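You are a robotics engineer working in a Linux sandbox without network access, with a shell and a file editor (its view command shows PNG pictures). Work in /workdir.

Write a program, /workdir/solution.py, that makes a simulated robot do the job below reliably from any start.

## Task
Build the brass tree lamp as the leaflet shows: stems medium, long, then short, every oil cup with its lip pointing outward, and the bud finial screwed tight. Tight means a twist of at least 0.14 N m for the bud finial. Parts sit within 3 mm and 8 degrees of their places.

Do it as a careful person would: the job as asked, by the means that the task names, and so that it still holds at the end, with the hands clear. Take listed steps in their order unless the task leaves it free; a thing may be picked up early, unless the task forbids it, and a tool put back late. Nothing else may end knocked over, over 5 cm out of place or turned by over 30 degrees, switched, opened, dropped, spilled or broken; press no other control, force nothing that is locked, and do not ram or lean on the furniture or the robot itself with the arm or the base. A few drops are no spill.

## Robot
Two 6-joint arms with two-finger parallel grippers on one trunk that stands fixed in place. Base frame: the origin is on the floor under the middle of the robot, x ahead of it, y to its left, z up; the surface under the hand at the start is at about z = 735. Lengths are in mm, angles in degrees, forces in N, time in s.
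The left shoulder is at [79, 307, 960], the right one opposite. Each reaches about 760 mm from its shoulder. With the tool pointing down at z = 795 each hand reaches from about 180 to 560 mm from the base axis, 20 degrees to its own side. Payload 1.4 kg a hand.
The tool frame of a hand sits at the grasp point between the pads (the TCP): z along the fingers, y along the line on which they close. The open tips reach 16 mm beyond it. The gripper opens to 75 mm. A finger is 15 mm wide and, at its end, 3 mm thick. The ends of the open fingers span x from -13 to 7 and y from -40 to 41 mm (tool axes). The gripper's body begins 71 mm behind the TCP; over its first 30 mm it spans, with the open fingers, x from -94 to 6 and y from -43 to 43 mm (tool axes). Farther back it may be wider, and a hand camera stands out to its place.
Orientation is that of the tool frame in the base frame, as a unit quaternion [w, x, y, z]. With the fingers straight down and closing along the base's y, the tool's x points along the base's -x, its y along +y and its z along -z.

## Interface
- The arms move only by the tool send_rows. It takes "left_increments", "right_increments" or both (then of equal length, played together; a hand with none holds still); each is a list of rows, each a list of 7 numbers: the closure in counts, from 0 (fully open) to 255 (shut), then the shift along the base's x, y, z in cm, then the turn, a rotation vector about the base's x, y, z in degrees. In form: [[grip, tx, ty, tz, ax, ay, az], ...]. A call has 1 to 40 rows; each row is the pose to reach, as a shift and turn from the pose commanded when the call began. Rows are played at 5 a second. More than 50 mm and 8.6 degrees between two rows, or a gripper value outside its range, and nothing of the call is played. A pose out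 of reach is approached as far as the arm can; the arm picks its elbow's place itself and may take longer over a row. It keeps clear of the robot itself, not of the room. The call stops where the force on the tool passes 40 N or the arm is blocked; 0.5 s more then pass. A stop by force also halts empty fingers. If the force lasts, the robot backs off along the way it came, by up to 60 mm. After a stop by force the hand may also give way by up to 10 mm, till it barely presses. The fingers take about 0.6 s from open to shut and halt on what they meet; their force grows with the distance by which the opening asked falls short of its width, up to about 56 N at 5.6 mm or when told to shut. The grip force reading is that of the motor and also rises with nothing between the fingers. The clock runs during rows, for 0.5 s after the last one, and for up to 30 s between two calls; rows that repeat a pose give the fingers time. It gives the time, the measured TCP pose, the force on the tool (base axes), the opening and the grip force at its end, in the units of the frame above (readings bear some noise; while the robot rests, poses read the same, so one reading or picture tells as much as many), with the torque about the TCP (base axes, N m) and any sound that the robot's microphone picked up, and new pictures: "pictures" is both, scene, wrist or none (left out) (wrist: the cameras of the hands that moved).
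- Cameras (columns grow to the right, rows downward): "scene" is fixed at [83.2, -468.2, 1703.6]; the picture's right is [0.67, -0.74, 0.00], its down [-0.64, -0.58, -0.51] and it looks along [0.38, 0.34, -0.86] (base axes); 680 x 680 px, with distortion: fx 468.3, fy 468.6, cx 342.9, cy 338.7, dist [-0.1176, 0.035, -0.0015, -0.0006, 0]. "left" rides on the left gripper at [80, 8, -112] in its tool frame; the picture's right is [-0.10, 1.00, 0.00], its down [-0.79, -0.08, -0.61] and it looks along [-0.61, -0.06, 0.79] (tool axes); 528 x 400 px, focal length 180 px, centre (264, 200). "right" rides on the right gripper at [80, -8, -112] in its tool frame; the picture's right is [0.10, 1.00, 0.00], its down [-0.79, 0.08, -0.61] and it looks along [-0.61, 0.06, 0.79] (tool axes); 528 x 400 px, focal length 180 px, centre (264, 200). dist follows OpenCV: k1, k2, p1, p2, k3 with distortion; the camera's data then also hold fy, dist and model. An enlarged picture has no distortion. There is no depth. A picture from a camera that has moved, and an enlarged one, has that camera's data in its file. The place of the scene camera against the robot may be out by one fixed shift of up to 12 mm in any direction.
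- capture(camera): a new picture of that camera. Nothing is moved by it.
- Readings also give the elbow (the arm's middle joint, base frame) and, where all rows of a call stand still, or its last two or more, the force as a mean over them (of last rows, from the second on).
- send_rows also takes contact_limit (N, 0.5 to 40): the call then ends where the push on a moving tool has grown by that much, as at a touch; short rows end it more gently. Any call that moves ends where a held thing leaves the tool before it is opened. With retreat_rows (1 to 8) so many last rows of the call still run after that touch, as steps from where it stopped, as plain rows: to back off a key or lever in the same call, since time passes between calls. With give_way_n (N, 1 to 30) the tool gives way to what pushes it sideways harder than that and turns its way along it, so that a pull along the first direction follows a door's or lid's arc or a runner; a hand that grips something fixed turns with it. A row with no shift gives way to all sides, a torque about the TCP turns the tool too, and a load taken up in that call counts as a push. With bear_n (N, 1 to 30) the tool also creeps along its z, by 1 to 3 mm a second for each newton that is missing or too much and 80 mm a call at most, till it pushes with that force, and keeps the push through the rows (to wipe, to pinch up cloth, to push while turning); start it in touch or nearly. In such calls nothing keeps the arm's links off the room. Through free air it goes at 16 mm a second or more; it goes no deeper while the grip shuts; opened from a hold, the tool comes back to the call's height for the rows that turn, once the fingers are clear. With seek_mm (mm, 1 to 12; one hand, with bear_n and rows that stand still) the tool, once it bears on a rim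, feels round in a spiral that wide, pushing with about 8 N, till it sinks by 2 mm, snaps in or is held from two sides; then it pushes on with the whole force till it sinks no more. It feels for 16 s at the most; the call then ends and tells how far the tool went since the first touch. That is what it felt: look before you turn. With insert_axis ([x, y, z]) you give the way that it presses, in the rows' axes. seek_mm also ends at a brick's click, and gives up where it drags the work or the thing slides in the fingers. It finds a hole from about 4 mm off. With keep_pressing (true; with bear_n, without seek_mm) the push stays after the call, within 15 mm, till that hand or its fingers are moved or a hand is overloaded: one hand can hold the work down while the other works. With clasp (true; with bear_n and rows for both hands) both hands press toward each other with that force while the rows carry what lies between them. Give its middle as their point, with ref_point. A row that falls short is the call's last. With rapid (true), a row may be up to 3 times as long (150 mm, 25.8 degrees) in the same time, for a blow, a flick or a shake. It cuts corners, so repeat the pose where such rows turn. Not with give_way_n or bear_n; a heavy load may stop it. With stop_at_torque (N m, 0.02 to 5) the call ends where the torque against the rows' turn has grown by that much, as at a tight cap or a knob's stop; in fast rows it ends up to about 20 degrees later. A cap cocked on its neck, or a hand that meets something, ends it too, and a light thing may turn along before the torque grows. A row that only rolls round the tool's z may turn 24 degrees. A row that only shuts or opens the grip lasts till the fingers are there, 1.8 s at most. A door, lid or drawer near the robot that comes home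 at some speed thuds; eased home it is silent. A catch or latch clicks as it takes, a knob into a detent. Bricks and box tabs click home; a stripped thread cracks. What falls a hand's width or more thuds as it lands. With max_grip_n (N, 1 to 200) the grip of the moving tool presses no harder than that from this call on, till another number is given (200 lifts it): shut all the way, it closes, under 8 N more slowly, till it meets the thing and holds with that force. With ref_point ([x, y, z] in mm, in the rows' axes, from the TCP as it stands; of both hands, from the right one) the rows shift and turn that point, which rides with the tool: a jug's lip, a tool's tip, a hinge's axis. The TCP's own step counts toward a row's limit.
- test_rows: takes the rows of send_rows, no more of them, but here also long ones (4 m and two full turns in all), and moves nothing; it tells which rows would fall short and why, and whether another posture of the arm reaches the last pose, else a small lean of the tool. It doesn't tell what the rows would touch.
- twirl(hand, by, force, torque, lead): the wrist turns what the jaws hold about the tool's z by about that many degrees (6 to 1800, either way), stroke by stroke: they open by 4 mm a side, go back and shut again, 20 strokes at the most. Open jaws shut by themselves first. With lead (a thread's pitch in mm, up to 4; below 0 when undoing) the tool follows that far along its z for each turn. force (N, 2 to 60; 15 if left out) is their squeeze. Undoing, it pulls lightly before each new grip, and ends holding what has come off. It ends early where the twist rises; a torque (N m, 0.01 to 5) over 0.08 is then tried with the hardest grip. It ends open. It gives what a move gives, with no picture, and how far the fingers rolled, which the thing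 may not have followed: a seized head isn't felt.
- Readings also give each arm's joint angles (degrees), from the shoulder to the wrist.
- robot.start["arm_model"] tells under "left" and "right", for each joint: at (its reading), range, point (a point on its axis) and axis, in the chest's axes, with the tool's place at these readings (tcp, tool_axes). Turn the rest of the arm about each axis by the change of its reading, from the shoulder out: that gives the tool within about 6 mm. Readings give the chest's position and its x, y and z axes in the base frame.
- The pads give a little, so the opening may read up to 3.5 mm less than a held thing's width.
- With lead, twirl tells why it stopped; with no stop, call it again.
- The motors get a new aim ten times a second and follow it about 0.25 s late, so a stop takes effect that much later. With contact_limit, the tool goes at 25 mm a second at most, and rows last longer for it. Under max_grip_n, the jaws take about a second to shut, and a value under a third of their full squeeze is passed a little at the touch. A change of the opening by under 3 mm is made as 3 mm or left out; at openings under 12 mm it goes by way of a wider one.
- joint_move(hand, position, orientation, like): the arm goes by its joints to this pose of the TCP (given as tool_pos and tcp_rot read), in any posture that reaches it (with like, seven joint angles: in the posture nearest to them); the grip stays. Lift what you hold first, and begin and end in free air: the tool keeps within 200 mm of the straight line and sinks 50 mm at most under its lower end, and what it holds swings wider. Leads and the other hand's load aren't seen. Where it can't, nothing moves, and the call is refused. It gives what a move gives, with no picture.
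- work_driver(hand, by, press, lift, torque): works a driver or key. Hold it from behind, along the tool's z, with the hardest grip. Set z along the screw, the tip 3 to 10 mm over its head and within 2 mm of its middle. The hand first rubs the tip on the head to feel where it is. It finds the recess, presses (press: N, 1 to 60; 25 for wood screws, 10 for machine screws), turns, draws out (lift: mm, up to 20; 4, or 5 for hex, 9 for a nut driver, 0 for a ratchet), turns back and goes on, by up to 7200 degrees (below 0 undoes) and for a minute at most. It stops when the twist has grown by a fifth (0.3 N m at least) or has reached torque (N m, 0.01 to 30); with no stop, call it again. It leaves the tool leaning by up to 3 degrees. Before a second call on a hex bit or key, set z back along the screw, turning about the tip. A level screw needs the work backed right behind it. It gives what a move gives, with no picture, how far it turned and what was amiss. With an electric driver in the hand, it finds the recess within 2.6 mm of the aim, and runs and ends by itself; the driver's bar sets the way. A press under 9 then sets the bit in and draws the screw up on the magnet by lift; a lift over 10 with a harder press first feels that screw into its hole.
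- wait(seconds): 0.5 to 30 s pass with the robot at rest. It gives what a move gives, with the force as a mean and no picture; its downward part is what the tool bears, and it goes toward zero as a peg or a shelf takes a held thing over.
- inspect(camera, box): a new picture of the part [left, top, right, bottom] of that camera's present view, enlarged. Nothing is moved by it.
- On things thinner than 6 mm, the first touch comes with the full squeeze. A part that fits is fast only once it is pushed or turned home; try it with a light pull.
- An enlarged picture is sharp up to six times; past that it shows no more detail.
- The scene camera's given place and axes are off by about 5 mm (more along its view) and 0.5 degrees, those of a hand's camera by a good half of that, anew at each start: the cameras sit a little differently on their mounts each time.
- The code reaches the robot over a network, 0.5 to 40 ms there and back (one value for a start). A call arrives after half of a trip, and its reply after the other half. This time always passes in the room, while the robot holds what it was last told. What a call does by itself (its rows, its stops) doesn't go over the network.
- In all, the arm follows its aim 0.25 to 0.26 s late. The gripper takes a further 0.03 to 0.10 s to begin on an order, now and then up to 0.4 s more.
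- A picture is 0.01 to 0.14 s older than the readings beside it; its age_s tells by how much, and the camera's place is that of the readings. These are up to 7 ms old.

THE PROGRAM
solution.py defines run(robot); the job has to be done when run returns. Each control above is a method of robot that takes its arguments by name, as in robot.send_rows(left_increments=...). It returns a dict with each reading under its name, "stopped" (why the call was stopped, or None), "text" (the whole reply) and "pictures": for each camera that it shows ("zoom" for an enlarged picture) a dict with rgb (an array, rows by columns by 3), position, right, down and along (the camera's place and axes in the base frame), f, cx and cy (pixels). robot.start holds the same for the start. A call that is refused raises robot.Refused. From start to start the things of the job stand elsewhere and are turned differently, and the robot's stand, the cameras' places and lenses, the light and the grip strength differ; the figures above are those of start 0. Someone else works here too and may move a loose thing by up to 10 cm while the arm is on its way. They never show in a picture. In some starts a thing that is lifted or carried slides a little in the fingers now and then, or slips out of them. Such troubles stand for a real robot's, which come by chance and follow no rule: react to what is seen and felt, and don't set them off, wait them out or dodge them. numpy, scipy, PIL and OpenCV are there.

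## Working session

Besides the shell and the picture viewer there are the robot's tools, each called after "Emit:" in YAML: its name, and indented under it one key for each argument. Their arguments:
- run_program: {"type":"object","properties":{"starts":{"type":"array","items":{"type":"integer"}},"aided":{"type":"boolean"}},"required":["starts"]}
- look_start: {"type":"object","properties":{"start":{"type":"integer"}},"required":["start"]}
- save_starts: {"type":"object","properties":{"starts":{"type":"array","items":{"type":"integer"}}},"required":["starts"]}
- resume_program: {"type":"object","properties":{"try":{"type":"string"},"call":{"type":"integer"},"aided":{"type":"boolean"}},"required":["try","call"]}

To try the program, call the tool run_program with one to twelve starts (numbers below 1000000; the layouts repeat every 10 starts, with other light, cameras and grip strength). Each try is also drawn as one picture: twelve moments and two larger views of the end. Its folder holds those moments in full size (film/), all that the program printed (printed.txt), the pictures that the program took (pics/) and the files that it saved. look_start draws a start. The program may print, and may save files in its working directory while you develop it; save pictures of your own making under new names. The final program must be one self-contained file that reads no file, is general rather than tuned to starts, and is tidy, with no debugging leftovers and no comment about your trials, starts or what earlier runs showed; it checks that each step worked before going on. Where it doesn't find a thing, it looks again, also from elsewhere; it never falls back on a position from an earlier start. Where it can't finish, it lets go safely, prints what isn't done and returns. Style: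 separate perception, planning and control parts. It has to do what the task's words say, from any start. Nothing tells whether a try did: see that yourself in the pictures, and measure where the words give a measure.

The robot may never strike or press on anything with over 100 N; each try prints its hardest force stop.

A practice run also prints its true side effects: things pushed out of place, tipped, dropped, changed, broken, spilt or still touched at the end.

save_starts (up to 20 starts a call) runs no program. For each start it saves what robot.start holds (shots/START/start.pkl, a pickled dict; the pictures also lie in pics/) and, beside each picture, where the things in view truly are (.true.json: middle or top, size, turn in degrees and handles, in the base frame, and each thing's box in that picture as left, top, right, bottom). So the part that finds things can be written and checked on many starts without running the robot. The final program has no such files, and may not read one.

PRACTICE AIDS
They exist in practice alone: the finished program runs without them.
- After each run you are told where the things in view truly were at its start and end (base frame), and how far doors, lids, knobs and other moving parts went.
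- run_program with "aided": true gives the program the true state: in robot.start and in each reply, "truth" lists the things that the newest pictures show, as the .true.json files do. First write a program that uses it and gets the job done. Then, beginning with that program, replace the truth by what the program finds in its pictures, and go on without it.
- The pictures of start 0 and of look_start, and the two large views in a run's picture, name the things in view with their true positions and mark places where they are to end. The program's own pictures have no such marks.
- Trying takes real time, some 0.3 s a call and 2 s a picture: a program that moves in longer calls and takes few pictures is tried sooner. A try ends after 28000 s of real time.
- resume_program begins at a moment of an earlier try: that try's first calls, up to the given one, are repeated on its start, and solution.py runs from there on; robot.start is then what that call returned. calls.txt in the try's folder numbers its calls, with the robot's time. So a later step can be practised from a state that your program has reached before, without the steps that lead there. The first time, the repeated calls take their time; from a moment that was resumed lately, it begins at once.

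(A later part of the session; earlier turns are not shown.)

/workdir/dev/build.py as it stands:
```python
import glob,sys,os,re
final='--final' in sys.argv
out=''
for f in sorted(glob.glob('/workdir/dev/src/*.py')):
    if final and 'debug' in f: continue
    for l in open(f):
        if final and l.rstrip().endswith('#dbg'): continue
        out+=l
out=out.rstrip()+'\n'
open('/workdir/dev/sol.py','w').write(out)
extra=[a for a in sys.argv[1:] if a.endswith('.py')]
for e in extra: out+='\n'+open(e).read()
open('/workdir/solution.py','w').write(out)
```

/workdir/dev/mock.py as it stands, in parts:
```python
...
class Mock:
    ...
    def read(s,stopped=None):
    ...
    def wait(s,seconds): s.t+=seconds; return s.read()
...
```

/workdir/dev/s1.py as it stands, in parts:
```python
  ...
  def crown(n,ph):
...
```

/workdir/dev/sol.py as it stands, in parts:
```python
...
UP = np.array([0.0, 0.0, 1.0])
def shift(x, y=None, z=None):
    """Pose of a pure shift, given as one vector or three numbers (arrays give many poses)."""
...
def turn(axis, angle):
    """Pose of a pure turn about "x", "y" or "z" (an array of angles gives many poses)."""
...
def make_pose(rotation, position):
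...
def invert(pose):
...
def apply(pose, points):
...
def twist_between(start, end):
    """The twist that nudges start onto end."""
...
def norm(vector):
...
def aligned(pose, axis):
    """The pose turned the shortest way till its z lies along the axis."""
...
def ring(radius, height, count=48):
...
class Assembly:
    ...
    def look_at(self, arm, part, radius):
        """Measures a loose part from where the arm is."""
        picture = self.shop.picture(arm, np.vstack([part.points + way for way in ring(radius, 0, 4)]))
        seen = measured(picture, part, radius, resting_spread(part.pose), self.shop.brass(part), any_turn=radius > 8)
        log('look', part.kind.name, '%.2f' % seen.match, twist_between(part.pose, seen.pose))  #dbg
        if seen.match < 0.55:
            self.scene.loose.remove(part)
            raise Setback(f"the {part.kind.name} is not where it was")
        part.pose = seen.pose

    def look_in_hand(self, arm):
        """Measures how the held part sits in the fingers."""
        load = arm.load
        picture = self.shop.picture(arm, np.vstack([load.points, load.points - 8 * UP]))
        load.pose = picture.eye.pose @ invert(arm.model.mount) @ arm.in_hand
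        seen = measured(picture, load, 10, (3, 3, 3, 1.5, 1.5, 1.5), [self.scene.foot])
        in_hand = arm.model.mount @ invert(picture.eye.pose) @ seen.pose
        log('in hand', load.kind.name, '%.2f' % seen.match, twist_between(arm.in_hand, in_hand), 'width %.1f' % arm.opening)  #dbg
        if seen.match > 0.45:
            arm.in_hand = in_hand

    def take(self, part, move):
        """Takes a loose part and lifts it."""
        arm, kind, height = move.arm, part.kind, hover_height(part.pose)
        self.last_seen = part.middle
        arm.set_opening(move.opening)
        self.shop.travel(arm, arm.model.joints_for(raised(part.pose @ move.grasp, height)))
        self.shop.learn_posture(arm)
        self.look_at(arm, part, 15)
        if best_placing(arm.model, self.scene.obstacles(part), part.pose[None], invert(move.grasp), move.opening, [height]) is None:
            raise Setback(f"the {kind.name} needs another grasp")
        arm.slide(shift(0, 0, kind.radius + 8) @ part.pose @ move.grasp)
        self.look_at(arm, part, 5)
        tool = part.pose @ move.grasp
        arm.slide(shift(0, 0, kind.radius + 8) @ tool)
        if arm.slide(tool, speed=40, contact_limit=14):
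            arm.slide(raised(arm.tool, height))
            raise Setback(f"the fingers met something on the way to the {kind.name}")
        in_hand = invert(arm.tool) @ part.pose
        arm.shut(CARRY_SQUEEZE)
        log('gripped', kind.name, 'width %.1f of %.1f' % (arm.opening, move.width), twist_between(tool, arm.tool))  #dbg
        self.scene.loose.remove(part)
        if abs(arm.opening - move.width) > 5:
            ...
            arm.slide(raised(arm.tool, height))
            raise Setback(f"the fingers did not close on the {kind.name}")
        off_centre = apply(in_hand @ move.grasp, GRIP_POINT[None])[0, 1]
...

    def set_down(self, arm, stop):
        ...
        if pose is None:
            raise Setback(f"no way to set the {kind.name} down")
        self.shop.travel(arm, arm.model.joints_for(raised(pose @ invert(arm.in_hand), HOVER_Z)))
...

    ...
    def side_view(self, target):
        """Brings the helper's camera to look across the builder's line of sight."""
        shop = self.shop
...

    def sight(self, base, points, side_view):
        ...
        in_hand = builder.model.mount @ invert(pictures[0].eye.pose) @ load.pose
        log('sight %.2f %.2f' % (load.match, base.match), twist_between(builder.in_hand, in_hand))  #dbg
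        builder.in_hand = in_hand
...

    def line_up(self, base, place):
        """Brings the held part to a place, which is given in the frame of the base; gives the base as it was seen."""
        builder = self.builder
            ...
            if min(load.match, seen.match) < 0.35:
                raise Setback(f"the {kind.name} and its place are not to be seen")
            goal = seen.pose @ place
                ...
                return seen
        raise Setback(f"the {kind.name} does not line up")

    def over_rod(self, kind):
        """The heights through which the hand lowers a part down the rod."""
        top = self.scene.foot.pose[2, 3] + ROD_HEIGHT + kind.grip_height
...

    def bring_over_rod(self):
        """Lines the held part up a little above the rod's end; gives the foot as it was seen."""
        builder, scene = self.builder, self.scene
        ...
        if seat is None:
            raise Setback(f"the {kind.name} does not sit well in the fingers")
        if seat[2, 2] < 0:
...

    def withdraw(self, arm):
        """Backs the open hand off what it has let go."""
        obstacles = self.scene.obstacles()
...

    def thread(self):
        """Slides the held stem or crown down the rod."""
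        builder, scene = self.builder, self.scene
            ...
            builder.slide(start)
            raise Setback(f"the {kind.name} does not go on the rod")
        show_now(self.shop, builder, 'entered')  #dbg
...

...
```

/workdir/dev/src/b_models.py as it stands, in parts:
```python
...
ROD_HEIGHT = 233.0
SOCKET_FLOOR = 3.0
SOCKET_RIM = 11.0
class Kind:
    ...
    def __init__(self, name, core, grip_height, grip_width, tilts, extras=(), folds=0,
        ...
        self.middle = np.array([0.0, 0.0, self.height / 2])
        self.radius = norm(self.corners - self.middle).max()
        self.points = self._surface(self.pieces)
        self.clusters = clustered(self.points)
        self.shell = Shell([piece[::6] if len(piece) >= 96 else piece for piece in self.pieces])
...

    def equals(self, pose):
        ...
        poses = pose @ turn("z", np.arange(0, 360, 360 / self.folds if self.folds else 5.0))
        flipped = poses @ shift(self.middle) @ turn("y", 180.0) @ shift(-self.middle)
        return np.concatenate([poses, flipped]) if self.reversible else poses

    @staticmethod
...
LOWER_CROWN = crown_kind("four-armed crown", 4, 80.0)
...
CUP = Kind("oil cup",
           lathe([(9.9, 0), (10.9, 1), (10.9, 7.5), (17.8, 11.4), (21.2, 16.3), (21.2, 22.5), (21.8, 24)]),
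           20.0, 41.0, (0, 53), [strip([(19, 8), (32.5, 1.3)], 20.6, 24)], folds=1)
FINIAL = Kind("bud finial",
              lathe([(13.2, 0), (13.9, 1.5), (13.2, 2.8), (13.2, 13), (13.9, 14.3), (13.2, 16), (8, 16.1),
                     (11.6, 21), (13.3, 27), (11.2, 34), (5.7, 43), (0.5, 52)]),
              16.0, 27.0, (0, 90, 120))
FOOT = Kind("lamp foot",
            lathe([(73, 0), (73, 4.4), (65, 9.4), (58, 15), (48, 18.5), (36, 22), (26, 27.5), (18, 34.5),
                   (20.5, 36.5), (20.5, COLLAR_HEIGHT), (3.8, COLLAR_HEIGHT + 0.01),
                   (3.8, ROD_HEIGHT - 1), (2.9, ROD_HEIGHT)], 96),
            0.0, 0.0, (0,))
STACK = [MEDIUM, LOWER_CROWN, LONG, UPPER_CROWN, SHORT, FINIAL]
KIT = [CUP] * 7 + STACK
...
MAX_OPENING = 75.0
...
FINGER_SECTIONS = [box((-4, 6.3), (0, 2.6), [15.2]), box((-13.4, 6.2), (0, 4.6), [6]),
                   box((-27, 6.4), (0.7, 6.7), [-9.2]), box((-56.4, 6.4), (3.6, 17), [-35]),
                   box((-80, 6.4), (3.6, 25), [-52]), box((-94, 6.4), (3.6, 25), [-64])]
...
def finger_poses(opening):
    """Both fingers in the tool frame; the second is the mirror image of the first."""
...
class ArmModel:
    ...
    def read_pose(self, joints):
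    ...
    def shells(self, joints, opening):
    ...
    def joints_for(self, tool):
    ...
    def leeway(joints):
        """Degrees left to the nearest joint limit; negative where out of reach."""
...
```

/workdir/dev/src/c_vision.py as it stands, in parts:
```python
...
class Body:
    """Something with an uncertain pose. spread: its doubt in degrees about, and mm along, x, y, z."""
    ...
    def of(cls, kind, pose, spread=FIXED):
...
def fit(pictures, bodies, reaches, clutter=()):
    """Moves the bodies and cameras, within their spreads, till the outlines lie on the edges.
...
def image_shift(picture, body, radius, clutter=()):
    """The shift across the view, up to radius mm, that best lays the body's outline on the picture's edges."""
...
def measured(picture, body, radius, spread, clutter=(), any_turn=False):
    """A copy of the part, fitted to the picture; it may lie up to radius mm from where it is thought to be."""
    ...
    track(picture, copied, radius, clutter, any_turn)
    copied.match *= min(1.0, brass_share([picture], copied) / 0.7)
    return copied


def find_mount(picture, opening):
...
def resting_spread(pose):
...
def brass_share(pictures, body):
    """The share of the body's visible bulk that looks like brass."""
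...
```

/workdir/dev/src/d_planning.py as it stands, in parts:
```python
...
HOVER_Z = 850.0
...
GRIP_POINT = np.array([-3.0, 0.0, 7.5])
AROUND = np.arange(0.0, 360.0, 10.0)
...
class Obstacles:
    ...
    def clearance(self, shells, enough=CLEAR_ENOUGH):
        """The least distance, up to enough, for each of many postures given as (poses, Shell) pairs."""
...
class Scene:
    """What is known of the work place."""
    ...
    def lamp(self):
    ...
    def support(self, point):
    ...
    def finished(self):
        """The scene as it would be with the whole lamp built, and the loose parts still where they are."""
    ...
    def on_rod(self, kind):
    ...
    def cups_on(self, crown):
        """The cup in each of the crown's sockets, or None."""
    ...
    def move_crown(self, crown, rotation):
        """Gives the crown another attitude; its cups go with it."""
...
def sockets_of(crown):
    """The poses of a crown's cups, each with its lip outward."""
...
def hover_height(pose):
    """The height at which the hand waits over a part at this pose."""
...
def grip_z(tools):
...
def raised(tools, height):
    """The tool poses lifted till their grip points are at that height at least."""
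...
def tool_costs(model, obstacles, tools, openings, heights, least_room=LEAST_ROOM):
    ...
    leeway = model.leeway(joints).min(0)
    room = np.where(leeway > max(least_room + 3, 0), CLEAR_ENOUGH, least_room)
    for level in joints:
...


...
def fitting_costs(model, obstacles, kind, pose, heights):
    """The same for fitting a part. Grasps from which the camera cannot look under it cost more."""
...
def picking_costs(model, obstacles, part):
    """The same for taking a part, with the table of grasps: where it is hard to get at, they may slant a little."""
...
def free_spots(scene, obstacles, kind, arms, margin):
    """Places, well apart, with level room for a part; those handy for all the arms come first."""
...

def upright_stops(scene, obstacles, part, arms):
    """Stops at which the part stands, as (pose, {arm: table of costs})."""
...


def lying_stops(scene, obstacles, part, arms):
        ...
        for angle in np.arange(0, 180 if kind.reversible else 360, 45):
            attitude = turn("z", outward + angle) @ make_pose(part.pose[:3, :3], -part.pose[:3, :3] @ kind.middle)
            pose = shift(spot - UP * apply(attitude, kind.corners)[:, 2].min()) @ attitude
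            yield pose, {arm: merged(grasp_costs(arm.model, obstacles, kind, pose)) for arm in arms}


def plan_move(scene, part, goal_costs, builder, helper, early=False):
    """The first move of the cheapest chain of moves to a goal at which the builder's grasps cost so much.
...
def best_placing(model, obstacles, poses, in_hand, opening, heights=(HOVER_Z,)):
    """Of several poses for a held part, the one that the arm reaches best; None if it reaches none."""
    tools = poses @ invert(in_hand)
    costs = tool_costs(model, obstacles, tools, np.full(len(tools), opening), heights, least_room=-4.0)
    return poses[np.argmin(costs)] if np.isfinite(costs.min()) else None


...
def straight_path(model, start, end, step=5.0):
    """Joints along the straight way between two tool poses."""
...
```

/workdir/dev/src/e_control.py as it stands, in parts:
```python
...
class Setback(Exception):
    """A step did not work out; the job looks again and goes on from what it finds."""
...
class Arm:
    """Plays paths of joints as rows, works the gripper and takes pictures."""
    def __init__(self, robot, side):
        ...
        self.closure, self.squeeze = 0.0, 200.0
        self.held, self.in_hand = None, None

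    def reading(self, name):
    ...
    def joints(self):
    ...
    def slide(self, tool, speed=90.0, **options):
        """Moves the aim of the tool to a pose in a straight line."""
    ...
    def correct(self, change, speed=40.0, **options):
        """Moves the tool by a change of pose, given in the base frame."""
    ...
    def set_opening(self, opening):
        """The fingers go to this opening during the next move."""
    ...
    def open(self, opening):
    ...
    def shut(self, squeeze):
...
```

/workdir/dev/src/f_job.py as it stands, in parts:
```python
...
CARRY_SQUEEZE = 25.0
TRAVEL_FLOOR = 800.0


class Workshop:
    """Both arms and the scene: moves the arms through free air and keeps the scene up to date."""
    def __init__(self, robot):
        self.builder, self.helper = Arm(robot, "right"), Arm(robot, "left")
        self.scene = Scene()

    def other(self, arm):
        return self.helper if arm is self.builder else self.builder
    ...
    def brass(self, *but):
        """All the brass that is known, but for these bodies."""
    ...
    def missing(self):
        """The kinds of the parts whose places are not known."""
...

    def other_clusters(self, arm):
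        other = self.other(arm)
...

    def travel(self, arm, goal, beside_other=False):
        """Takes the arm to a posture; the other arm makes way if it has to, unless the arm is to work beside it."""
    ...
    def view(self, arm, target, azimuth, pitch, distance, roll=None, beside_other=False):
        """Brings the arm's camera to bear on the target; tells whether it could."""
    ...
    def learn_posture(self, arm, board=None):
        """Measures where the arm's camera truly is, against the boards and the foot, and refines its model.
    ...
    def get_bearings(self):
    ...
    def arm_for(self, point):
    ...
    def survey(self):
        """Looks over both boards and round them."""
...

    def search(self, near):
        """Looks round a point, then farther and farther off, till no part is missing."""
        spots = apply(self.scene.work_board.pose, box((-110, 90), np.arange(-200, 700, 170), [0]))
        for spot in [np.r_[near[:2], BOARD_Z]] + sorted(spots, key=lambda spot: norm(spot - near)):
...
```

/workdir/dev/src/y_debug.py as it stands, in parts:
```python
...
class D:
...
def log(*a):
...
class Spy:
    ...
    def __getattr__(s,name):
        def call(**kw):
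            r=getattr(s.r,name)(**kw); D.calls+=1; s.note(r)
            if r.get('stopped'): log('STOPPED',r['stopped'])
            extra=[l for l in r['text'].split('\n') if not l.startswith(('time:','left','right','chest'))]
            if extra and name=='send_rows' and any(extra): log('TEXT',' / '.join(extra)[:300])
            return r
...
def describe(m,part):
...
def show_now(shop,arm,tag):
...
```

```bash
cd /workdir; cat > dev/src/g_build.py <<'EOF'
class Handling:
    """Takes loose parts and sets them down."""

    def __init__(self, shop):
        self.shop, self.scene = shop, shop.scene

    def look_at(self, arm, part, radius):
        """Measures a loose part from where the arm is."""
        picture = self.shop.picture(arm, np.vstack([part.points + way for way in ring(radius, 0, 4)]))
        seen = measured(picture, part, radius, resting_spread(part.pose), self.shop.brass(part), any_turn=radius > 8)
        log('look', part.kind.name, '%.2f' % seen.match, twist_between(part.pose, seen.pose))  #dbg
        if seen.match < 0.55:
            self.shop.lose(part)
            raise Setback(f"the {part.kind.name} is not where it was")
        part.pose = seen.pose

    def look_in_hand(self, arm):
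        """Measures how the held part sits in the fingers."""
        load = arm.load
        picture = self.shop.picture(arm, np.vstack([load.points, load.points - 8 * UP]))
        load.pose = picture.eye.pose @ invert(arm.model.mount) @ arm.in_hand
        seen = measured(picture, load, 10, IN_HAND_SPREAD, self.shop.brass())
        in_hand = arm.model.mount @ invert(picture.eye.pose) @ seen.pose
        log('in hand', load.kind.name, '%.2f' % seen.match, twist_between(arm.in_hand, in_hand), 'width %.1f' % arm.opening)  #dbg
        if seen.match > 0.45:
            arm.in_hand = in_hand

    def above_ground(self, tool, opening):
        """The tool pose, lifted a little if its fingertips would graze the table or a board."""
        tips = np.vstack([apply(tool @ finger, np.vstack(FINGER_SECTIONS[:2])) for finger in finger_poses(opening)])
        return shift(0, 0, np.clip(max(self.scene.support(tip) + 2 - tip[2] for tip in tips), 0, 4)) @ tool

    def take(self, move):
        """Takes a loose part and lifts it."""
        arm, part, shop = move.arm, move.part, self.shop
        kind, height = part.kind, hover_height(part.pose)
        shop.last_seen = part.middle
        arm.set_opening(move.opening)
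        shop.travel(arm, arm.model.joints_for(raised(part.pose @ move.grasp, height)))
        shop.learn_posture(arm)
        self.look_at(arm, part, 15)
        obstacles = self.scene.obstacles(part)
        if best_placing(arm.model, obstacles, part.pose[None], invert(move.grasp), move.opening, [height]) is None:
            raise Setback(f"the {kind.name} needs another grasp")
        above = shift(0, 0, kind.radius + 8 if not kind.reach else 35)
        arm.slide(above @ part.pose @ move.grasp)
        self.look_at(arm, part, 5)
        tool = self.above_ground(part.pose @ move.grasp, move.opening)
        arm.slide(above @ tool)
        if arm.slide(tool, speed=40, contact_limit=14) and norm(arm.tool[:3, 3] - tool[:3, 3]) > 5:
            raise Setback(f"the fingers met something on the way to the {kind.name}")
        in_hand = invert(arm.tool) @ part.pose
        arm.shut(CARRY_SQUEEZE)
        log('gripped', kind.name, 'width %.1f of %.1f' % (arm.opening, move.width), twist_between(tool, arm.tool))  #dbg
        if abs(arm.opening - move.width) > 5:
            shop.lose(part)
            arm.open(move.opening)
            raise Setback(f"the fingers did not close on the {kind.name}")
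        self.scene.loose.remove(part)
        off_centre = apply(in_hand @ move.grasp, GRIP_POINT[None])[0, 1]
        arm.held, arm.in_hand, arm.taken_from = kind, shift(0, -off_centre, 0) @ in_hand, part.pose
        arm.slide(raised(arm.tool, height))
        self.look_in_hand(arm)

    def set_down(self, arm, poses):
        """Stands or lays the held part at the handiest of the poses."""
        kind, opening = arm.held, min(arm.opening + 16, MAX_OPENING)
        pose = best_placing(arm.model, self.scene.obstacles(), poses, arm.in_hand, opening)
        if pose is None:
            raise Setback(f"no way to set the {kind.name} down")
        self.shop.travel(arm, arm.model.joints_for(raised(pose @ invert(arm.in_hand), HOVER_Z)))
        self.shop.learn_posture(arm)
        self.shop.last_seen = pose[:3, 3]
        for height, options in ((45, {}), (12, {"contact_limit": 14})):
            if arm.slide(shift(0, 0, height) @ pose @ invert(arm.in_hand), **options):
                raise Setback(f"something is in the way of the {kind.name}")
        self.look_in_hand(arm)
        pose = nearest_equal(kind, pose, arm.load.pose)
        arm.slide(shift(0, 0, 10) @ pose @ invert(arm.in_hand), speed=40)
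        arm.slide(shift(0, 0, -1) @ pose @ invert(arm.in_hand), speed=25, contact_limit=10)
        show_now(self.shop, arm, 'down')  #dbg
        part = Body.of(kind, pose)
        arm.open(opening)
        self.scene.loose.append(part)
        arm.slide(raised(arm.tool, HOVER_Z))
        self.look_at(arm, part, 12)
        return part

    def put_down(self, arm):
        """Gets rid of the held part at any free spot, upright if that can be."""
        kind, obstacles = arm.held, self.scene.obstacles()
        spots = list(itertools.islice(free_spots(self.scene, obstacles, kind, [arm], 25), 4))
        for attitude in (np.eye(4), turn("y", 180.0 * kind.reversible), arm.taken_from):
            poses = np.array([resting_at(kind, turn("z", yaw) @ attitude, spot) for spot in spots for yaw in AROUND])
            if spots and best_placing(arm.model, obstacles, poses, arm.in_hand, arm.opening + 16) is not None:
                return self.set_down(arm, poses)
        return self.set_down(arm, arm.taken_from[None])

    def fetch(self, parts, goal_costs, early=False):
        """Brings the handiest of the parts into the builder's hand, by way of stops; if early, to a stop only."""
        name = parts[0].kind.name
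        for _ in range(4):
            moves = [plan_move(self.scene, part, goal_costs, self.shop.builder, self.shop.helper, early) for part in parts]
            move = min(filter(None, moves), key=lambda move: move.cost, default=None)
            if move is None:
                for part in parts:
                    self.shop.lose(part)
                raise Setback(f"no way to take the {name}")
            log('MOVE', describe(move, move.part))  #dbg
            self.take(move)
            if move.stop is None:
                return
            parts = [self.set_down(move.arm, move.part.kind.equals(move.stop))]
            if early:
                return
        raise Setback(f"the {name} does not come to stand")


class Fitting:
    """Puts the part that the builder holds in its place on the lamp."""

    def __init__(self, shop, handling):
        self.shop, self.scene, self.handling = shop, shop.scene, handling
        self.builder, self.helper = shop.builder, shop.helper
        self.side_view = False

    def watch(self, target):
        """Brings the helper's camera to look across the builder's line of sight."""
        self.side_view = self.shop.view(self.helper, target, -90, 50, 260, beside_other=True)

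    def sight(self, base, place, part=None):
        """Measures a part, or else the held one, and the base that it goes on, as the builder's camera sees them."""
        builder, shop = self.builder, self.shop
        points = np.vstack([(part or builder.load).points, ring(30, -35, 8) + (base.pose @ place)[:3, 3]])
        pictures = [shop.picture(builder, points)]
        tool = pictures[0].eye.pose @ invert(builder.model.mount)
        seen = Body.of(base.kind, base.pose, (0.4, 0.4, 3, 3, 3, 2) if base.kind is FOOT else (1.5, 1.5, 4, 3, 3, 2))
        if part is None:
            load = Body.of(builder.held, tool @ builder.in_hand, IN_HAND_SPREAD)
        else:
            load = Body.of(part.kind, part.pose, (2, 2, 5, 3, 3, 2))
        clutter = shop.brass(base, part)
        seen.pose = shift(image_shift(pictures[0], seen, 8, clutter + [load])) @ seen.pose
        fit(pictures, [load, seen], (12, 8, 5), clutter)
        if self.side_view:
            pictures.append(shop.picture(self.helper, points, (0.3, 0.3, 0.3, 5, 5, 5)))
            both = Body([apply(body.pose, piece) for body in (load, seen) for piece in body.pieces], np.eye(4))
            pictures[1].eye.pose = shift(-image_shift(pictures[1], both, 14, clutter)) @ pictures[1].eye.pose
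        fit(pictures, [load, seen], (8, 6, 4, 3, 3), clutter)
        if part is None:
            log('sight %.2f %.2f' % (load.match, seen.match), twist_between(builder.in_hand, invert(tool) @ load.pose))  #dbg
            builder.in_hand = invert(tool) @ load.pose
        return load, seen

    def line_up(self, base, place):
        """Brings the held part to a place, which is given in the frame of the base; gives the base as it was seen."""
        builder, kind = self.builder, self.builder.held
        self.shop.travel(builder, builder.model.joints_for(shift(0, 0, 18) @ base.pose @ place @ invert(builder.in_hand)))
        self.shop.last_seen = builder.load.middle
        self.handling.look_in_hand(builder)
        self.watch((base.pose @ place)[:3, 3])
        for tolerance in (0, 1.0, 1.3, 1.6, 2.0, 2.5):
            load, seen = self.sight(base, place)
            if min(load.match, seen.match) < 0.35:
                raise Setback(f"the {kind.name} and its place are not to be seen")
            goal = seen.pose @ place
            if not kind.folds:
                goal = shift(goal[:3, 3] - load.pose[:3, 3]) @ aligned(load.pose, goal[:3, 2])
            error = twist_between(load.pose, goal)
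            log('line up', error, 'base', twist_between(base.pose, seen.pose))  #dbg
            builder.correct(goal @ invert(load.pose))
            if norm(error[3:5]) < tolerance and norm(error[:3]) < 1.5 * tolerance:
                return seen
        raise Setback(f"the {kind.name} does not line up")

    def over_rod(self, kind):
        """The heights through which the hand lowers a part down the rod."""
        top = self.scene.foot.pose[2, 3] + ROD_HEIGHT + kind.grip_height
        return [top + 30, top - 20, top - 70]

    def bring_over_rod(self):
        """Lines the held part up a little above the rod's end; gives the foot as it was seen."""
        builder, scene, kind = self.builder, self.scene, self.builder.held
        seat = best_placing(builder.model, scene.obstacles(), kind.equals(scene.seat(kind)), builder.in_hand,
                            builder.opening + 16, self.over_rod(kind))
        if seat is None:
            raise Setback(f"the {kind.name} does not sit well in the fingers")
        if seat[2, 2] < 0:
            seat, builder.in_hand = seat @ kind.flip, builder.in_hand @ kind.flip
        place = invert(scene.foot.pose) @ seat
        place[2, 3] = ROD_HEIGHT + HOVER_GAP
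        return self.line_up(scene.foot, place)

    def withdraw(self):
        """Backs the open hand off what it has let go."""
        arm, obstacles = self.builder, self.scene.obstacles()
        ways = [-60 * arm.tool[:3, 2], 60 * UP - 30 * arm.tool[:3, 2], 45 * UP]
        paths = [straight_path(arm.model, arm.tool, shift(way) @ arm.tool) for way in ways]
        rooms = [obstacles.clearance(arm.shells(path)).clip(0, 6).mean() if arm.model.leeway(path).min() > 0 else -1
                 for path in paths]
        arm.slide(shift(ways[np.argmax(rooms)]) @ arm.tool)

    def thread(self):
        """Slides the held stem or crown down the rod."""
        builder, scene, kind = self.builder, self.scene, self.builder.held
        foot = self.bring_over_rod()
        depth = ROD_HEIGHT + HOVER_GAP - (invert(scene.foot.pose) @ scene.seat(kind))[2, 3]
        start = builder.model.tool(builder.aim)
        if builder.slide(shift(-foot.pose[:3, 2] * (HOVER_GAP + 15)) @ start, speed=20, contact_limit=9):
            builder.slide(start)
            raise Setback(f"the {kind.name} does not go on the rod")
        show_now(self.shop, builder, 'entered')  #dbg
        builder.slide(shift(-foot.pose[:3, 2] * (depth - 8)) @ start, speed=50)
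        builder.slide(shift(-foot.pose[:3, 2] * depth) @ start, speed=20, contact_limit=9)
        show_now(self.shop, builder, 'seated')  #dbg
        part = Body.of(kind, nearest_equal(kind, scene.seat(kind), builder.load.pose))
        builder.open(builder.opening + 16)
        scene.fitted.append(part)
        self.withdraw()
        seen, foot = self.sight(scene.foot, invert(scene.foot.pose) @ part.pose, part)
        log('CHECK', kind.name, '%.2f %.2f' % (seen.match, foot.match), twist_between(invert(scene.foot.pose) @ part.pose, invert(foot.pose) @ seen.pose))  #dbg

    def seat_cup(self, crown, socket):
        """Lowers the held cup into the socket."""
        builder, scene = self.builder, self.scene
        place, opening = invert(crown.pose) @ socket, builder.opening + 16
        if best_placing(builder.model, scene.obstacles(), socket[None], builder.in_hand, opening, [hover_height(socket)]) is None:
            raise Setback("the cup does not sit well in the fingers")
        depth = SOCKET_RIM - SOCKET_FLOOR + HOVER_GAP
        seen = self.line_up(crown, shift(0, 0, depth) @ place)
        scene.move_crown(crown, seen.pose[:3, :3])
        builder.correct(shift(-seen.pose[:3, 2] * depth), speed=20, contact_limit=7)
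        show_now(self.shop, builder, 'seated')  #dbg
        cup = Body.of(CUP, crown.pose @ place)
        builder.open(opening)
        scene.fitted.append(cup)
        self.withdraw()
        load, seen = self.sight(crown, place, cup)
        log('CHECK cup %.2f %.2f' % (load.match, seen.match), twist_between(place, invert(seen.pose) @ load.pose), 'crown', twist_between(crown.pose, seen.pose))  #dbg


class Assembly:
    """Goes through the leaflet's steps, and picks up the thread after each setback."""

    def __init__(self, robot):
        self.shop = Workshop(robot)
        self.scene, self.builder = self.shop.scene, self.shop.builder
        self.handling = Handling(self.shop)
        self.fitting = Fitting(self.shop, self.handling)
        self.tight = False

    def loose(self, kind):
        parts = [part for part in self.scene.loose if part.kind is kind]
        if not parts:
            raise Setback(f"no {kind.name} is to be found")
        return parts

    def rod_costs(self, kind):
        scene = self.scene
        return fitting_costs(self.builder.model, scene.obstacles(), kind, scene.seat(kind), self.fitting.over_rod(kind))

    def clear_behind(self):
        """Brings forward the parts to which the growing lamp would bar the way."""
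        for part in list(self.scene.loose):
            if part.kind in STACK[2:] and self.shop.arm_for(part.middle) is self.builder:
                now, later = (picking_costs(self.builder.model, scene.obstacles(part), part)[0].min()
                              for scene in (self.scene, self.scene.finished()))
                log('behind', part.kind.name, now, later)  #dbg
                if later > now + 6:
                    self.handling.fetch([part], self.rod_costs(part.kind), early=True)

    def stack(self, kind):
        if kind is LOWER_CROWN:
            self.clear_behind()
        self.handling.fetch(self.loose(kind), self.rod_costs(kind))
        if kind is FINIAL:
            self.screw_on()
        else:
            self.fitting.thread()

    def hang_cup(self, crown):
        """Fills the farthest free socket; a cup that sits badly in one is set right first."""
        scene, cups = self.scene, self.loose(CUP)
        free = [socket for socket, cup in zip(sockets_of(crown), scene.cups_on(crown)) if cup is None]
        socket = max(free, key=lambda socket: norm(socket[:3, 3] - self.builder.model.shoulder[:3, 3]))
        for stray, near in itertools.product(cups, free):
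            if norm(stray.middle - near[:3, 3]) < 40:
                socket, cups = near, [stray]
        costs = fitting_costs(self.builder.model, scene.obstacles(cups[0]), CUP, socket, [hover_height(socket)])
        self.handling.fetch(cups, costs)
        self.fitting.seat_cup(crown, socket)

    def next_step(self):
        """The first step that is not done, as (description, action), or None."""
        for kind in STACK:
            part = self.scene.on_rod(kind)
            if part is None:
                return f"fitting the {kind.name}", functools.partial(self.stack, kind)
            if None in self.scene.cups_on(part):
                return f"filling the {kind.name} with cups", functools.partial(self.hang_cup, part)
        return None

    def recover(self):
        """Brings both hands, empty, into free air."""
        for arm in (self.builder, self.shop.helper):
            if grip_z(arm.tool) < HOVER_Z - 5:
                arm.slide(raised(arm.tool, HOVER_Z))
            if arm.held:
                self.handling.put_down(arm)

    def build(self):
        self.shop.get_bearings()
        self.shop.survey()
        self.go_on()

    def go_on(self):
        setbacks = 0
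        while step := self.next_step():
            checkpoint(self, step[0])  #dbg
            try:
                self.recover()
                self.shop.search()
                step[1]()
            except Setback as setback:
                print(f"Setback in {step[0]}: {setback}")
                log('SETBACK', setback)  #dbg
                setbacks += 1
                if setbacks > 6:
                    raise
EOF
python3 - <<'EOF'
def sub(f,a,b,n=1):
    s=open(f).read(); assert a in s,(f,a); open(f,'w').write(s.replace(a,b,n))
P='dev/src/d_planning.py'; V='dev/src/c_vision.py'; J='dev/src/f_job.py'; M='dev/src/b_models.py'; C='dev/src/e_control.py'; D='dev/src/y_debug.py'
sub(M,'''        self.radius = norm(self.corners - self.middle).max()
        self.points = self._surface''','''        self.radius = norm(self.corners - self.middle).max()
        self.flip = shift(self.middle) @ turn("y", 180.0) @ shift(-self.middle)
        self.points = self._surface''')
sub(M,'''        flipped = poses @ shift(self.middle) @ turn("y", 180.0) @ shift(-self.middle)
        return np.concatenate([poses, flipped]) if self.reversible else poses
''','''        return np.concatenate([poses, poses @ self.flip]) if self.reversible else poses
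''')
sub(P,'''def upright_stops(''','''def resting_at(kind, attitude, spot):
    """The pose in which a part, turned like the attitude, rests with its middle over the spot."""
    centred = make_pose(attitude[:3, :3], -attitude[:3, :3] @ kind.middle)
    return shift(spot - UP * apply(centred, kind.corners)[:, 2].min()) @ centred


def nearest_equal(kind, pose, actual):
    """Of the poses that the part's symmetry makes equal to this one, the nearest to the actual pose."""
    equals = kind.equals(pose)
    return equals[np.argmin(norm(twist_between(actual, equals)))]


def upright_stops(''')
sub(P,'''            attitude = turn("z", outward + angle) @ make_pose(part.pose[:3, :3], -part.pose[:3, :3] @ kind.middle)
            pose = shift(spot - UP * apply(attitude, kind.corners)[:, 2].min()) @ attitude
''','''            pose = resting_at(kind, turn("z", outward + angle) @ part.pose, spot)
''')
sub(V,'''    copied.match *= min(1.0, brass_share([picture], copied) / 0.7)
''','''    copied.match *= min(1.0, brass_share([picture], copied) / 0.7)
    if not body.kind.folds:
        copied.pose = make_pose(aligned(body.pose, copied.pose[:3, 2])[:3, :3], copied.pose[:3, 3])
''')
sub(J,'TRAVEL_FLOOR = 800.0\n','TRAVEL_FLOOR = 800.0\nHOVER_GAP = 10.0\nIN_HAND_SPREAD = (3, 3, 3, 1.5, 1.5, 1.5)\n')
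sub(J,'''        self.scene = Scene()
''','''        self.scene = Scene()
        self.last_seen = np.zeros(3)
''')
sub(J,'''    def other_clusters(self, arm):''','''    def lose(self, part):
        """Notes that a loose part has to be looked for again."""
        self.scene.loose.remove(part)
        self.last_seen = part.middle

    def other_clusters(self, arm):''')
sub(J,'''    def search(self, near):
        """Looks round a point, then farther and farther off, till no part is missing."""
''','''    def search(self):
        """Looks where a part was last seen, then farther and farther off, till no part is missing."""
        near = self.last_seen
''')
sub(C,"self.held, self.in_hand = None, None","self.held = self.in_hand = self.taken_from = None")
s=open(D).read()
s=s.replace('''            if r.get('stopped'): log('STOPPED',r['stopped'])
''','''            if r.get('stopped'): log('STOPPED',r['stopped'])
            if name not in('capture','inspect'): pickle.dump((D.calls,name,kw,{k:v for k,v in r.items() if k not in('pictures',)}),open('calls.pkl','ab'))
''')
s+='''
_play=Arm.play
def play(self,rows,**o):
    c=self.commanded; r=_play(self,rows,**o); want=self.model.read_pose(np.asarray(rows)[-1])
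    if D.on: print('[%d %.0fs]'%(D.calls,D.t),self.side[0],len(rows),'lag',twist_between(want,self.read_pose),'F',self.reading('contact_force'),'M',self.reading('moment'),'w %.1f'%self.opening,'q',self.joints.round(),o or '',r or '',file=open('moves.txt','a'))
    return r
Arm.play=play
KINDS={k.name:k for k in KIT+[FOOT]}
class Pk(pickle.Pickler):
    def persistent_id(s,o):
        if isinstance(o,Kind): return 'K'+o.name
        if isinstance(o,Spy): return 'R'
        if isinstance(o,type) and o.__name__ in globals() and globals()[o.__name__] is o and o.__module__==Body.__module__: return 'C'+o.__name__
    def reducer_override(s,o):
        if type(o).__module__==Body.__module__ and hasattr(o,'__dict__') and not isinstance(o,type) and not callable(o):
            return (object.__new__,(type(o),),{k:v for k,v in o.__dict__.items() if k!='reply'})
        return NotImplemented
def checkpoint(A,tag):
    log('==== CKPT',tag); os.makedirs('ck',exist_ok=True)
    try:
        with open('ck/%d.pkl'%D.calls,'wb') as f: Pk(f).dump(A)
    except Exception as e: log('ckpt failed',repr(e))
def restore(robot,path):
    class U(pickle.Unpickler):
        def persistent_load(s,i): return KINDS[i[1:]] if i[0]=='K' else robot if i=='R' else globals()[i[1:]]
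    A=U(open(path,'rb')).load(); D.calls=int(os.path.basename(path)[:-4])
    r=robot.start if 'right_tool_pos' in robot.start else robot.wait(seconds=.5)
    for arm in (A.shop.builder,A.shop.helper): arm.reply=r
    return A
'''
open(D,'w').write(s)
EOF
cat > dev/x2.py <<'EOF'
def screw_on(self):
    self.fitting.bring_over_rod(); checkpoint(self,'finial over rod'); raise SystemExit
Assembly.screw_on=screw_on
def run(robot):
    A=Assembly(Spy(robot))
    try: A.build()
    except SystemExit: pass
    except Exception:
        import traceback; log(traceback.format_exc()); print(traceback.format_exc()[-300:])
EOF
python3 dev/build.py dev/x2.py; (time python3 dev/mock.py 0 > /tmp/m0.txt 2>&1) 2>&1 | grep real & python3 dev/mock.py 7 > /tmp/m7.txt 2>&1; wait; tail -40 /tmp/m0.txt; grep -E "MOVE|SETB|CHECK|behind|ckpt" /tmp/mock0/log.txt | cut -c1-150
```

```text
real	1m22.332s
   MOCK grip short stem [0.24 0.14 1.62]
   MOCK on rod short stem off [-0.21 -0.17 -0.13] tilt 0.1 yaw -139
   MOCK COLLISION -3.0 right [ 651.49 -297.9   831.02]
   MOCK COLLISION -3.0 right [ 651.67 -298.03  815.26]
   MOCK COLLISION -5.7 right [ 651.85 -298.15  799.51]
   MOCK COLLISION -4.9 right [ 651.93 -298.22  791.63]
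   MOCK COLLISION -5.3 right [ 652.81 -297.93  792.92]
   MOCK COLLISION -5.6 right [ 653.65 -297.63  794.23]
   MOCK COLLISION -4.1 right [ 653.66 -297.63  790.51]
   MOCK COLLISION -5.4 right [ 653.67 -297.64  783.07]
   MOCK COLLISION -2.9 right [ 653.67 -297.64  775.63]
   MOCK COLLISION -0.1 right [ 653.69 -297.64  768.19]
   MOCK grip bud finial [ 1.58 -1.05  4.33]
   MOCK COLLISION -5.1 right [ 653.6  -297.66  781.49]
   MOCK COLLISION -4.3 right [ 653.55 -297.67  797.8 ]
   MOCK COLLISION -4.6 right [ 653.49 -297.68  814.11]
   MOCK COLLISION -5.1 right [ 653.42 -297.68  830.44]
   MOCK COLLISION -2.7 right [ 281.2  -597.99  835.36]
   MOCK COLLISION -2.7 right [ 281.2  -598.01  822.17]
   MOCK COLLISION -2.7 right [ 281.2  -598.03  809.  ]
   MOCK COLLISION -2.7 right [ 281.19 -598.03  802.43]
   MOCK COLLISION -2.7 right [ 281.21 -598.04  794.15]
   MOCK COLLISION -2.6 right [ 281.23 -598.06  777.6 ]
   MOCK COLLISION -2.6 right [ 281.24 -598.05  769.33]
   MOCK COLLISION -2.6 right [ 281.22 -598.04  768.34]
   MOCK COLLISION -2.6 right [ 281.21 -598.02  767.35]
   MOCK COLLISION -2.6 right [ 281.21 -598.03  765.51]
   MOCK COLLISION -2.6 right [ 281.22 -598.03  761.83]
   MOCK COLLISION -2.6 right [ 281.22 -598.03  758.15]
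   MOCK COLLISION -2.6 right [ 281.22 -598.03  756.31]
   MOCK set down bud finial [ 291.84 -613.28  749.02] fall -0.9
   MOCK COLLISION -2.6 right [ 281.22 -598.03  756.31]
   MOCK COLLISION -2.6 right [ 281.22 -598.03  756.31]
   MOCK COLLISION -2.6 right [ 281.25 -597.98  764.52]
   MOCK COLLISION -2.6 right [ 281.28 -597.86  780.94]
   MOCK COLLISION -2.6 right [ 281.33 -597.76  797.37]
   MOCK COLLISION -2.6 right [ 281.36 -597.64  813.83]
   MOCK COLLISION -2.6 right [ 281.39 -597.52  830.31]
   MOCK grip bud finial [-0.78 -0.08  1.32]
mock time 679.2000000000135 cpu 79.081206448
[61 69s c31] MOVE medium stem(671,-355 t0) r c23 a=39 wp=39 az=-1 -> (340,-28 t0)
[82 97s c33] MOVE medium stem(340,-29 t0) r c15 a=54 wp=54 az=45 -> goal
[110 124s c35] CHECK medium stem 0.96 0.99 [ 0.09  0.06  0.83 -0.15  0.09  0.07]
[111 125s c35] behind three-armed crown 3.0098862968231312 3.0098862968231312
[111 125s c35] behind long stem 5.599319001194321 5.599319001194321
[111 125s c35] behind short stem 2.2215816382810405 2.2215816382810405
[111 125s c36] behind bud finial 5.595175715256882 10.140529003384273
[111 125s c36] MOVE four-armed crown(508,154 t0) r c10 a=57 wp=57 az=52 -> goal
[140 160s c38] CHECK four-armed crown 0.99 0.98 [ 0.04 -0.   -0.03  0.02  0.04  0.  ]
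[140 160s c40] MOVE oil cup(382,221 t0) l c13 a=32 wp=32 az=-3 -> (304,-4 t0)
[161 180s c41] MOVE oil cup(304,-4 t0) r c4 a=16 wp=16 az=-270 -> goal
[187 208s c43] CHECK cup 0.97 0.97 [-0.    0.09  0.23  0.02 -0.04 -0.01] crown [ 0.05  0.09  0.02  0.85  0.08 -0.52]
[187 208s c45] MOVE oil cup(365,352 t0) r c12 a=57 wp=57 az=64 -> goal
[216 242s c48] CHECK cup 0.96 0.97 [ 0.3  -0.22  0.3  -0.05  0.12  0.06] crown [-0.12  0.25 -0.08  1.58  0.29 -1.41]
[216 242s c49] MOVE oil cup(540,290 t0) l c12 a=32 wp=32 az=-28 -> (304,-4 t0)
[237 264s c51] MOVE oil cup(304,-4 t0) r c3 a=24 wp=24 az=-260 -> goal
[263 296s c53] CHECK cup 0.93 0.96 [ 0.19  0.18 -0.21 -0.15  0.1   0.27] crown [-0.11 -0.13  0.03  1.37 -0.05 -1.26]
[263 296s c54] MOVE oil cup(471,293 t0) l c13 a=32 wp=32 az=72 -> (376,-4 t0)
[285 320s c55] MOVE oil cup(376,-4 t0) r c3 a=24 wp=24 az=-10 -> goal
[317 355s c57] CHECK cup 0.93 0.98 [-0.23 -0.24 -2.17 -0.11  0.19  0.26] crown [ 0.12 -0.11  0.04  0.86  0.4  -1.4 ]
[317 355s c57] MOVE long stem(644,-494 t90) r c15 a=-106 wp=26 az=-129 -> goal
[346 392s c59] CHECK long stem 0.98 0.98 [-0.03 -0.04  0.87  0.02 -0.01 -0.04]
[346 392s c59] MOVE three-armed crown(433,-477 t0) r c6 a=24 wp=24 az=10 -> goal
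[375 425s c61] CHECK three-armed crown 0.97 0.97 [0.01 0.03 0.   0.03 0.01 0.  ]
[375 425s c62] MOVE oil cup(468,371 t0) l c12 a=-16 wp=16 az=-78 -> (304,68 t0)
[396 447s c63] MOVE oil cup(304,68 t0) r c2 a=24 wp=24 az=80 -> goal
[422 476s c65] CHECK cup 0.97 0.97 [-0.17  0.3   0.08  0.07  0.11  0.11] crown [-0.08  0.06  0.    0.77 -0.14 -0.57]
[422 476s c65] MOVE oil cup(543,368 t0) l c17 a=45 wp=45 az=72 -> (304,-4 t0)
[443 502s c67] MOVE oil cup(304,-4 t0) r c4 a=24 wp=24 az=-220 -> goal
[469 535s c69] CHECK cup 0.96 0.98 [-0.17  0.27 -0.48 -0.07 -0.07  0.05] crown [-0.08  0.14  0.11  0.83 -0.35 -1.1 ]
[469 535s c70] MOVE oil cup(349,311 t54) l c47 a=45 wp=9 az=-259 -> (304,-4 t0)
[491 566s c71] MOVE oil cup(304,-4 t0) r c4 a=16 wp=16 az=-210 -> goal
[517 598s c73] CHECK cup 0.96 0.96 [ 0.35  0.41 -0.98  0.36 -0.24  0.36] crown [ 0.18 -0.05  0.16  0.6  -0.08 -1.06]
[517 598s c73] MOVE short stem(558,-456 t0) r c5 a=45 wp=45 az=-22 -> goal
[549 633s c76] CHECK short stem 0.95 0.95 [ 0.12 -0.04  0.06 -0.01  0.03  0.05]
[549 633s c76] MOVE bud finial(671,-274 t90) r c30 a=129 wp=42 az=15 -> (288,-584 t90)
[571 658s c78] MOVE bud finial(303,-604 t90) r c7 a=90 wp=1 az=-51 -> goal
```

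```bash
cd /workdir; sed -i 's/if later > now + 6:/if later > now + 2:/' dev/src/g_build.py; sed -i 's/least_room=-4.0)/least_room=-2.5)/; s/leeway > max(least_room + 3, 0)/leeway > least_room + 3/' dev/src/d_planning.py; python3 dev/build.py dev/x2.py; grep -vE "grip|set down|in socket|on rod" /tmp/m7.txt | head -20; grep -E "MOVE|SETB|behind|ckpt" /tmp/mock7/log.txt | cut -c1-150 | head -40; python3 dev/m.py x 2 shots/0/pics/000_scene.png 2>/dev/null || python3 dev/m.py . 2 shots/0/pics/000_scene.png shots/2/pics/000_scene.png
```

```text
mock time 731.8000000000221 cpu 79.077816698
[61 69s c30] MOVE medium stem(634,-278 t103) r c26 a=148 wp=45 az=49 -> (388,-88 t0)
[82 93s c32] MOVE medium stem(388,-88 t179) r c13 a=-126 wp=53 az=20 -> goal
[111 125s c34] behind three-armed crown 3.0608530104462712 3.0608530104462712
[111 125s c34] behind long stem 0.8086717755640228 0.8086717755640228
[111 125s c34] behind short stem 1.7985629640097827 1.9554870709901748
[111 125s c35] behind bud finial 12.74889425878382 26.98900438174412
[111 125s c35] MOVE bud finial(608,-385 t126) r c42 a=151 wp=25 az=-61 -> (279,-599 t126)
[132 154s c37] MOVE four-armed crown(515,112 t0) r c10 a=57 wp=57 az=50 -> goal
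[162 197s c42] MOVE oil cup(563,231 t0) l c13 a=39 wp=39 az=-0 -> (280,-40 t0)
[183 219s c43] MOVE oil cup(280,-40 t0) r c4 a=16 wp=16 az=90 -> goal
[209 246s c46] MOVE oil cup(398,60 t0) r c13 a=0 wp=0 az=-196 -> goal
[238 282s c50] MOVE oil cup(408,327 t0) l c13 a=39 wp=39 az=60 -> (304,-4 t0)
[259 307s c52] MOVE oil cup(304,-4 t0) r c3 a=24 wp=24 az=-250 -> goal
[285 339s c54] MOVE oil cup(483,253 t0) l c13 a=-8 wp=8 az=70 -> (376,-16 t0)
[307 363s c55] MOVE oil cup(376,-16 t0) r c2 a=24 wp=24 az=30 -> goal
[336 396s c57] MOVE long stem(564,-452 t0) r c2 a=54 wp=54 az=-11 -> goal
[365 431s c59] MOVE three-armed crown(429,-490 t0) r c7 a=24 wp=24 az=-3 -> goal
[396 457s c62] MOVE oil cup(483,331 t0) l c12 a=-8 wp=8 az=-80 -> (304,-4 t0)
[417 479s c63] MOVE oil cup(304,-4 t0) r c2 a=24 wp=24 az=80 -> goal
[446 510s c66] MOVE oil cup(558,325 t0) l c17 a=45 wp=45 az=70 -> (304,-4 t0)
[467 535s c68] MOVE oil cup(304,-4 t0) r c4 a=24 wp=24 az=-220 -> goal
[496 569s c70] MOVE oil cup(350,245 t55) l c33 a=54 wp=27 az=-238 -> (304,-4 t0)
[517 598s c72] MOVE oil cup(304,-4 t0) r c3 a=24 wp=24 az=-220 -> goal
[543 630s c74] MOVE short stem(335,-370 t91) r c21 a=123 wp=32 az=6 -> (350,-38 t91)
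[565 657s c75] MOVE short stem(340,-28 t89) r c6 a=51 wp=38 az=-46 -> goal
[593 684s c77] MOVE bud finial(292,-616 t126) r c18 a=141 wp=15 az=-56 -> (288,-617 t126)
[614 706s c78] MOVE bud finial(304,-604 t127) r c4 a=90 wp=37 az=39 -> goal
['000_scene.png', '000_scene.png']
```

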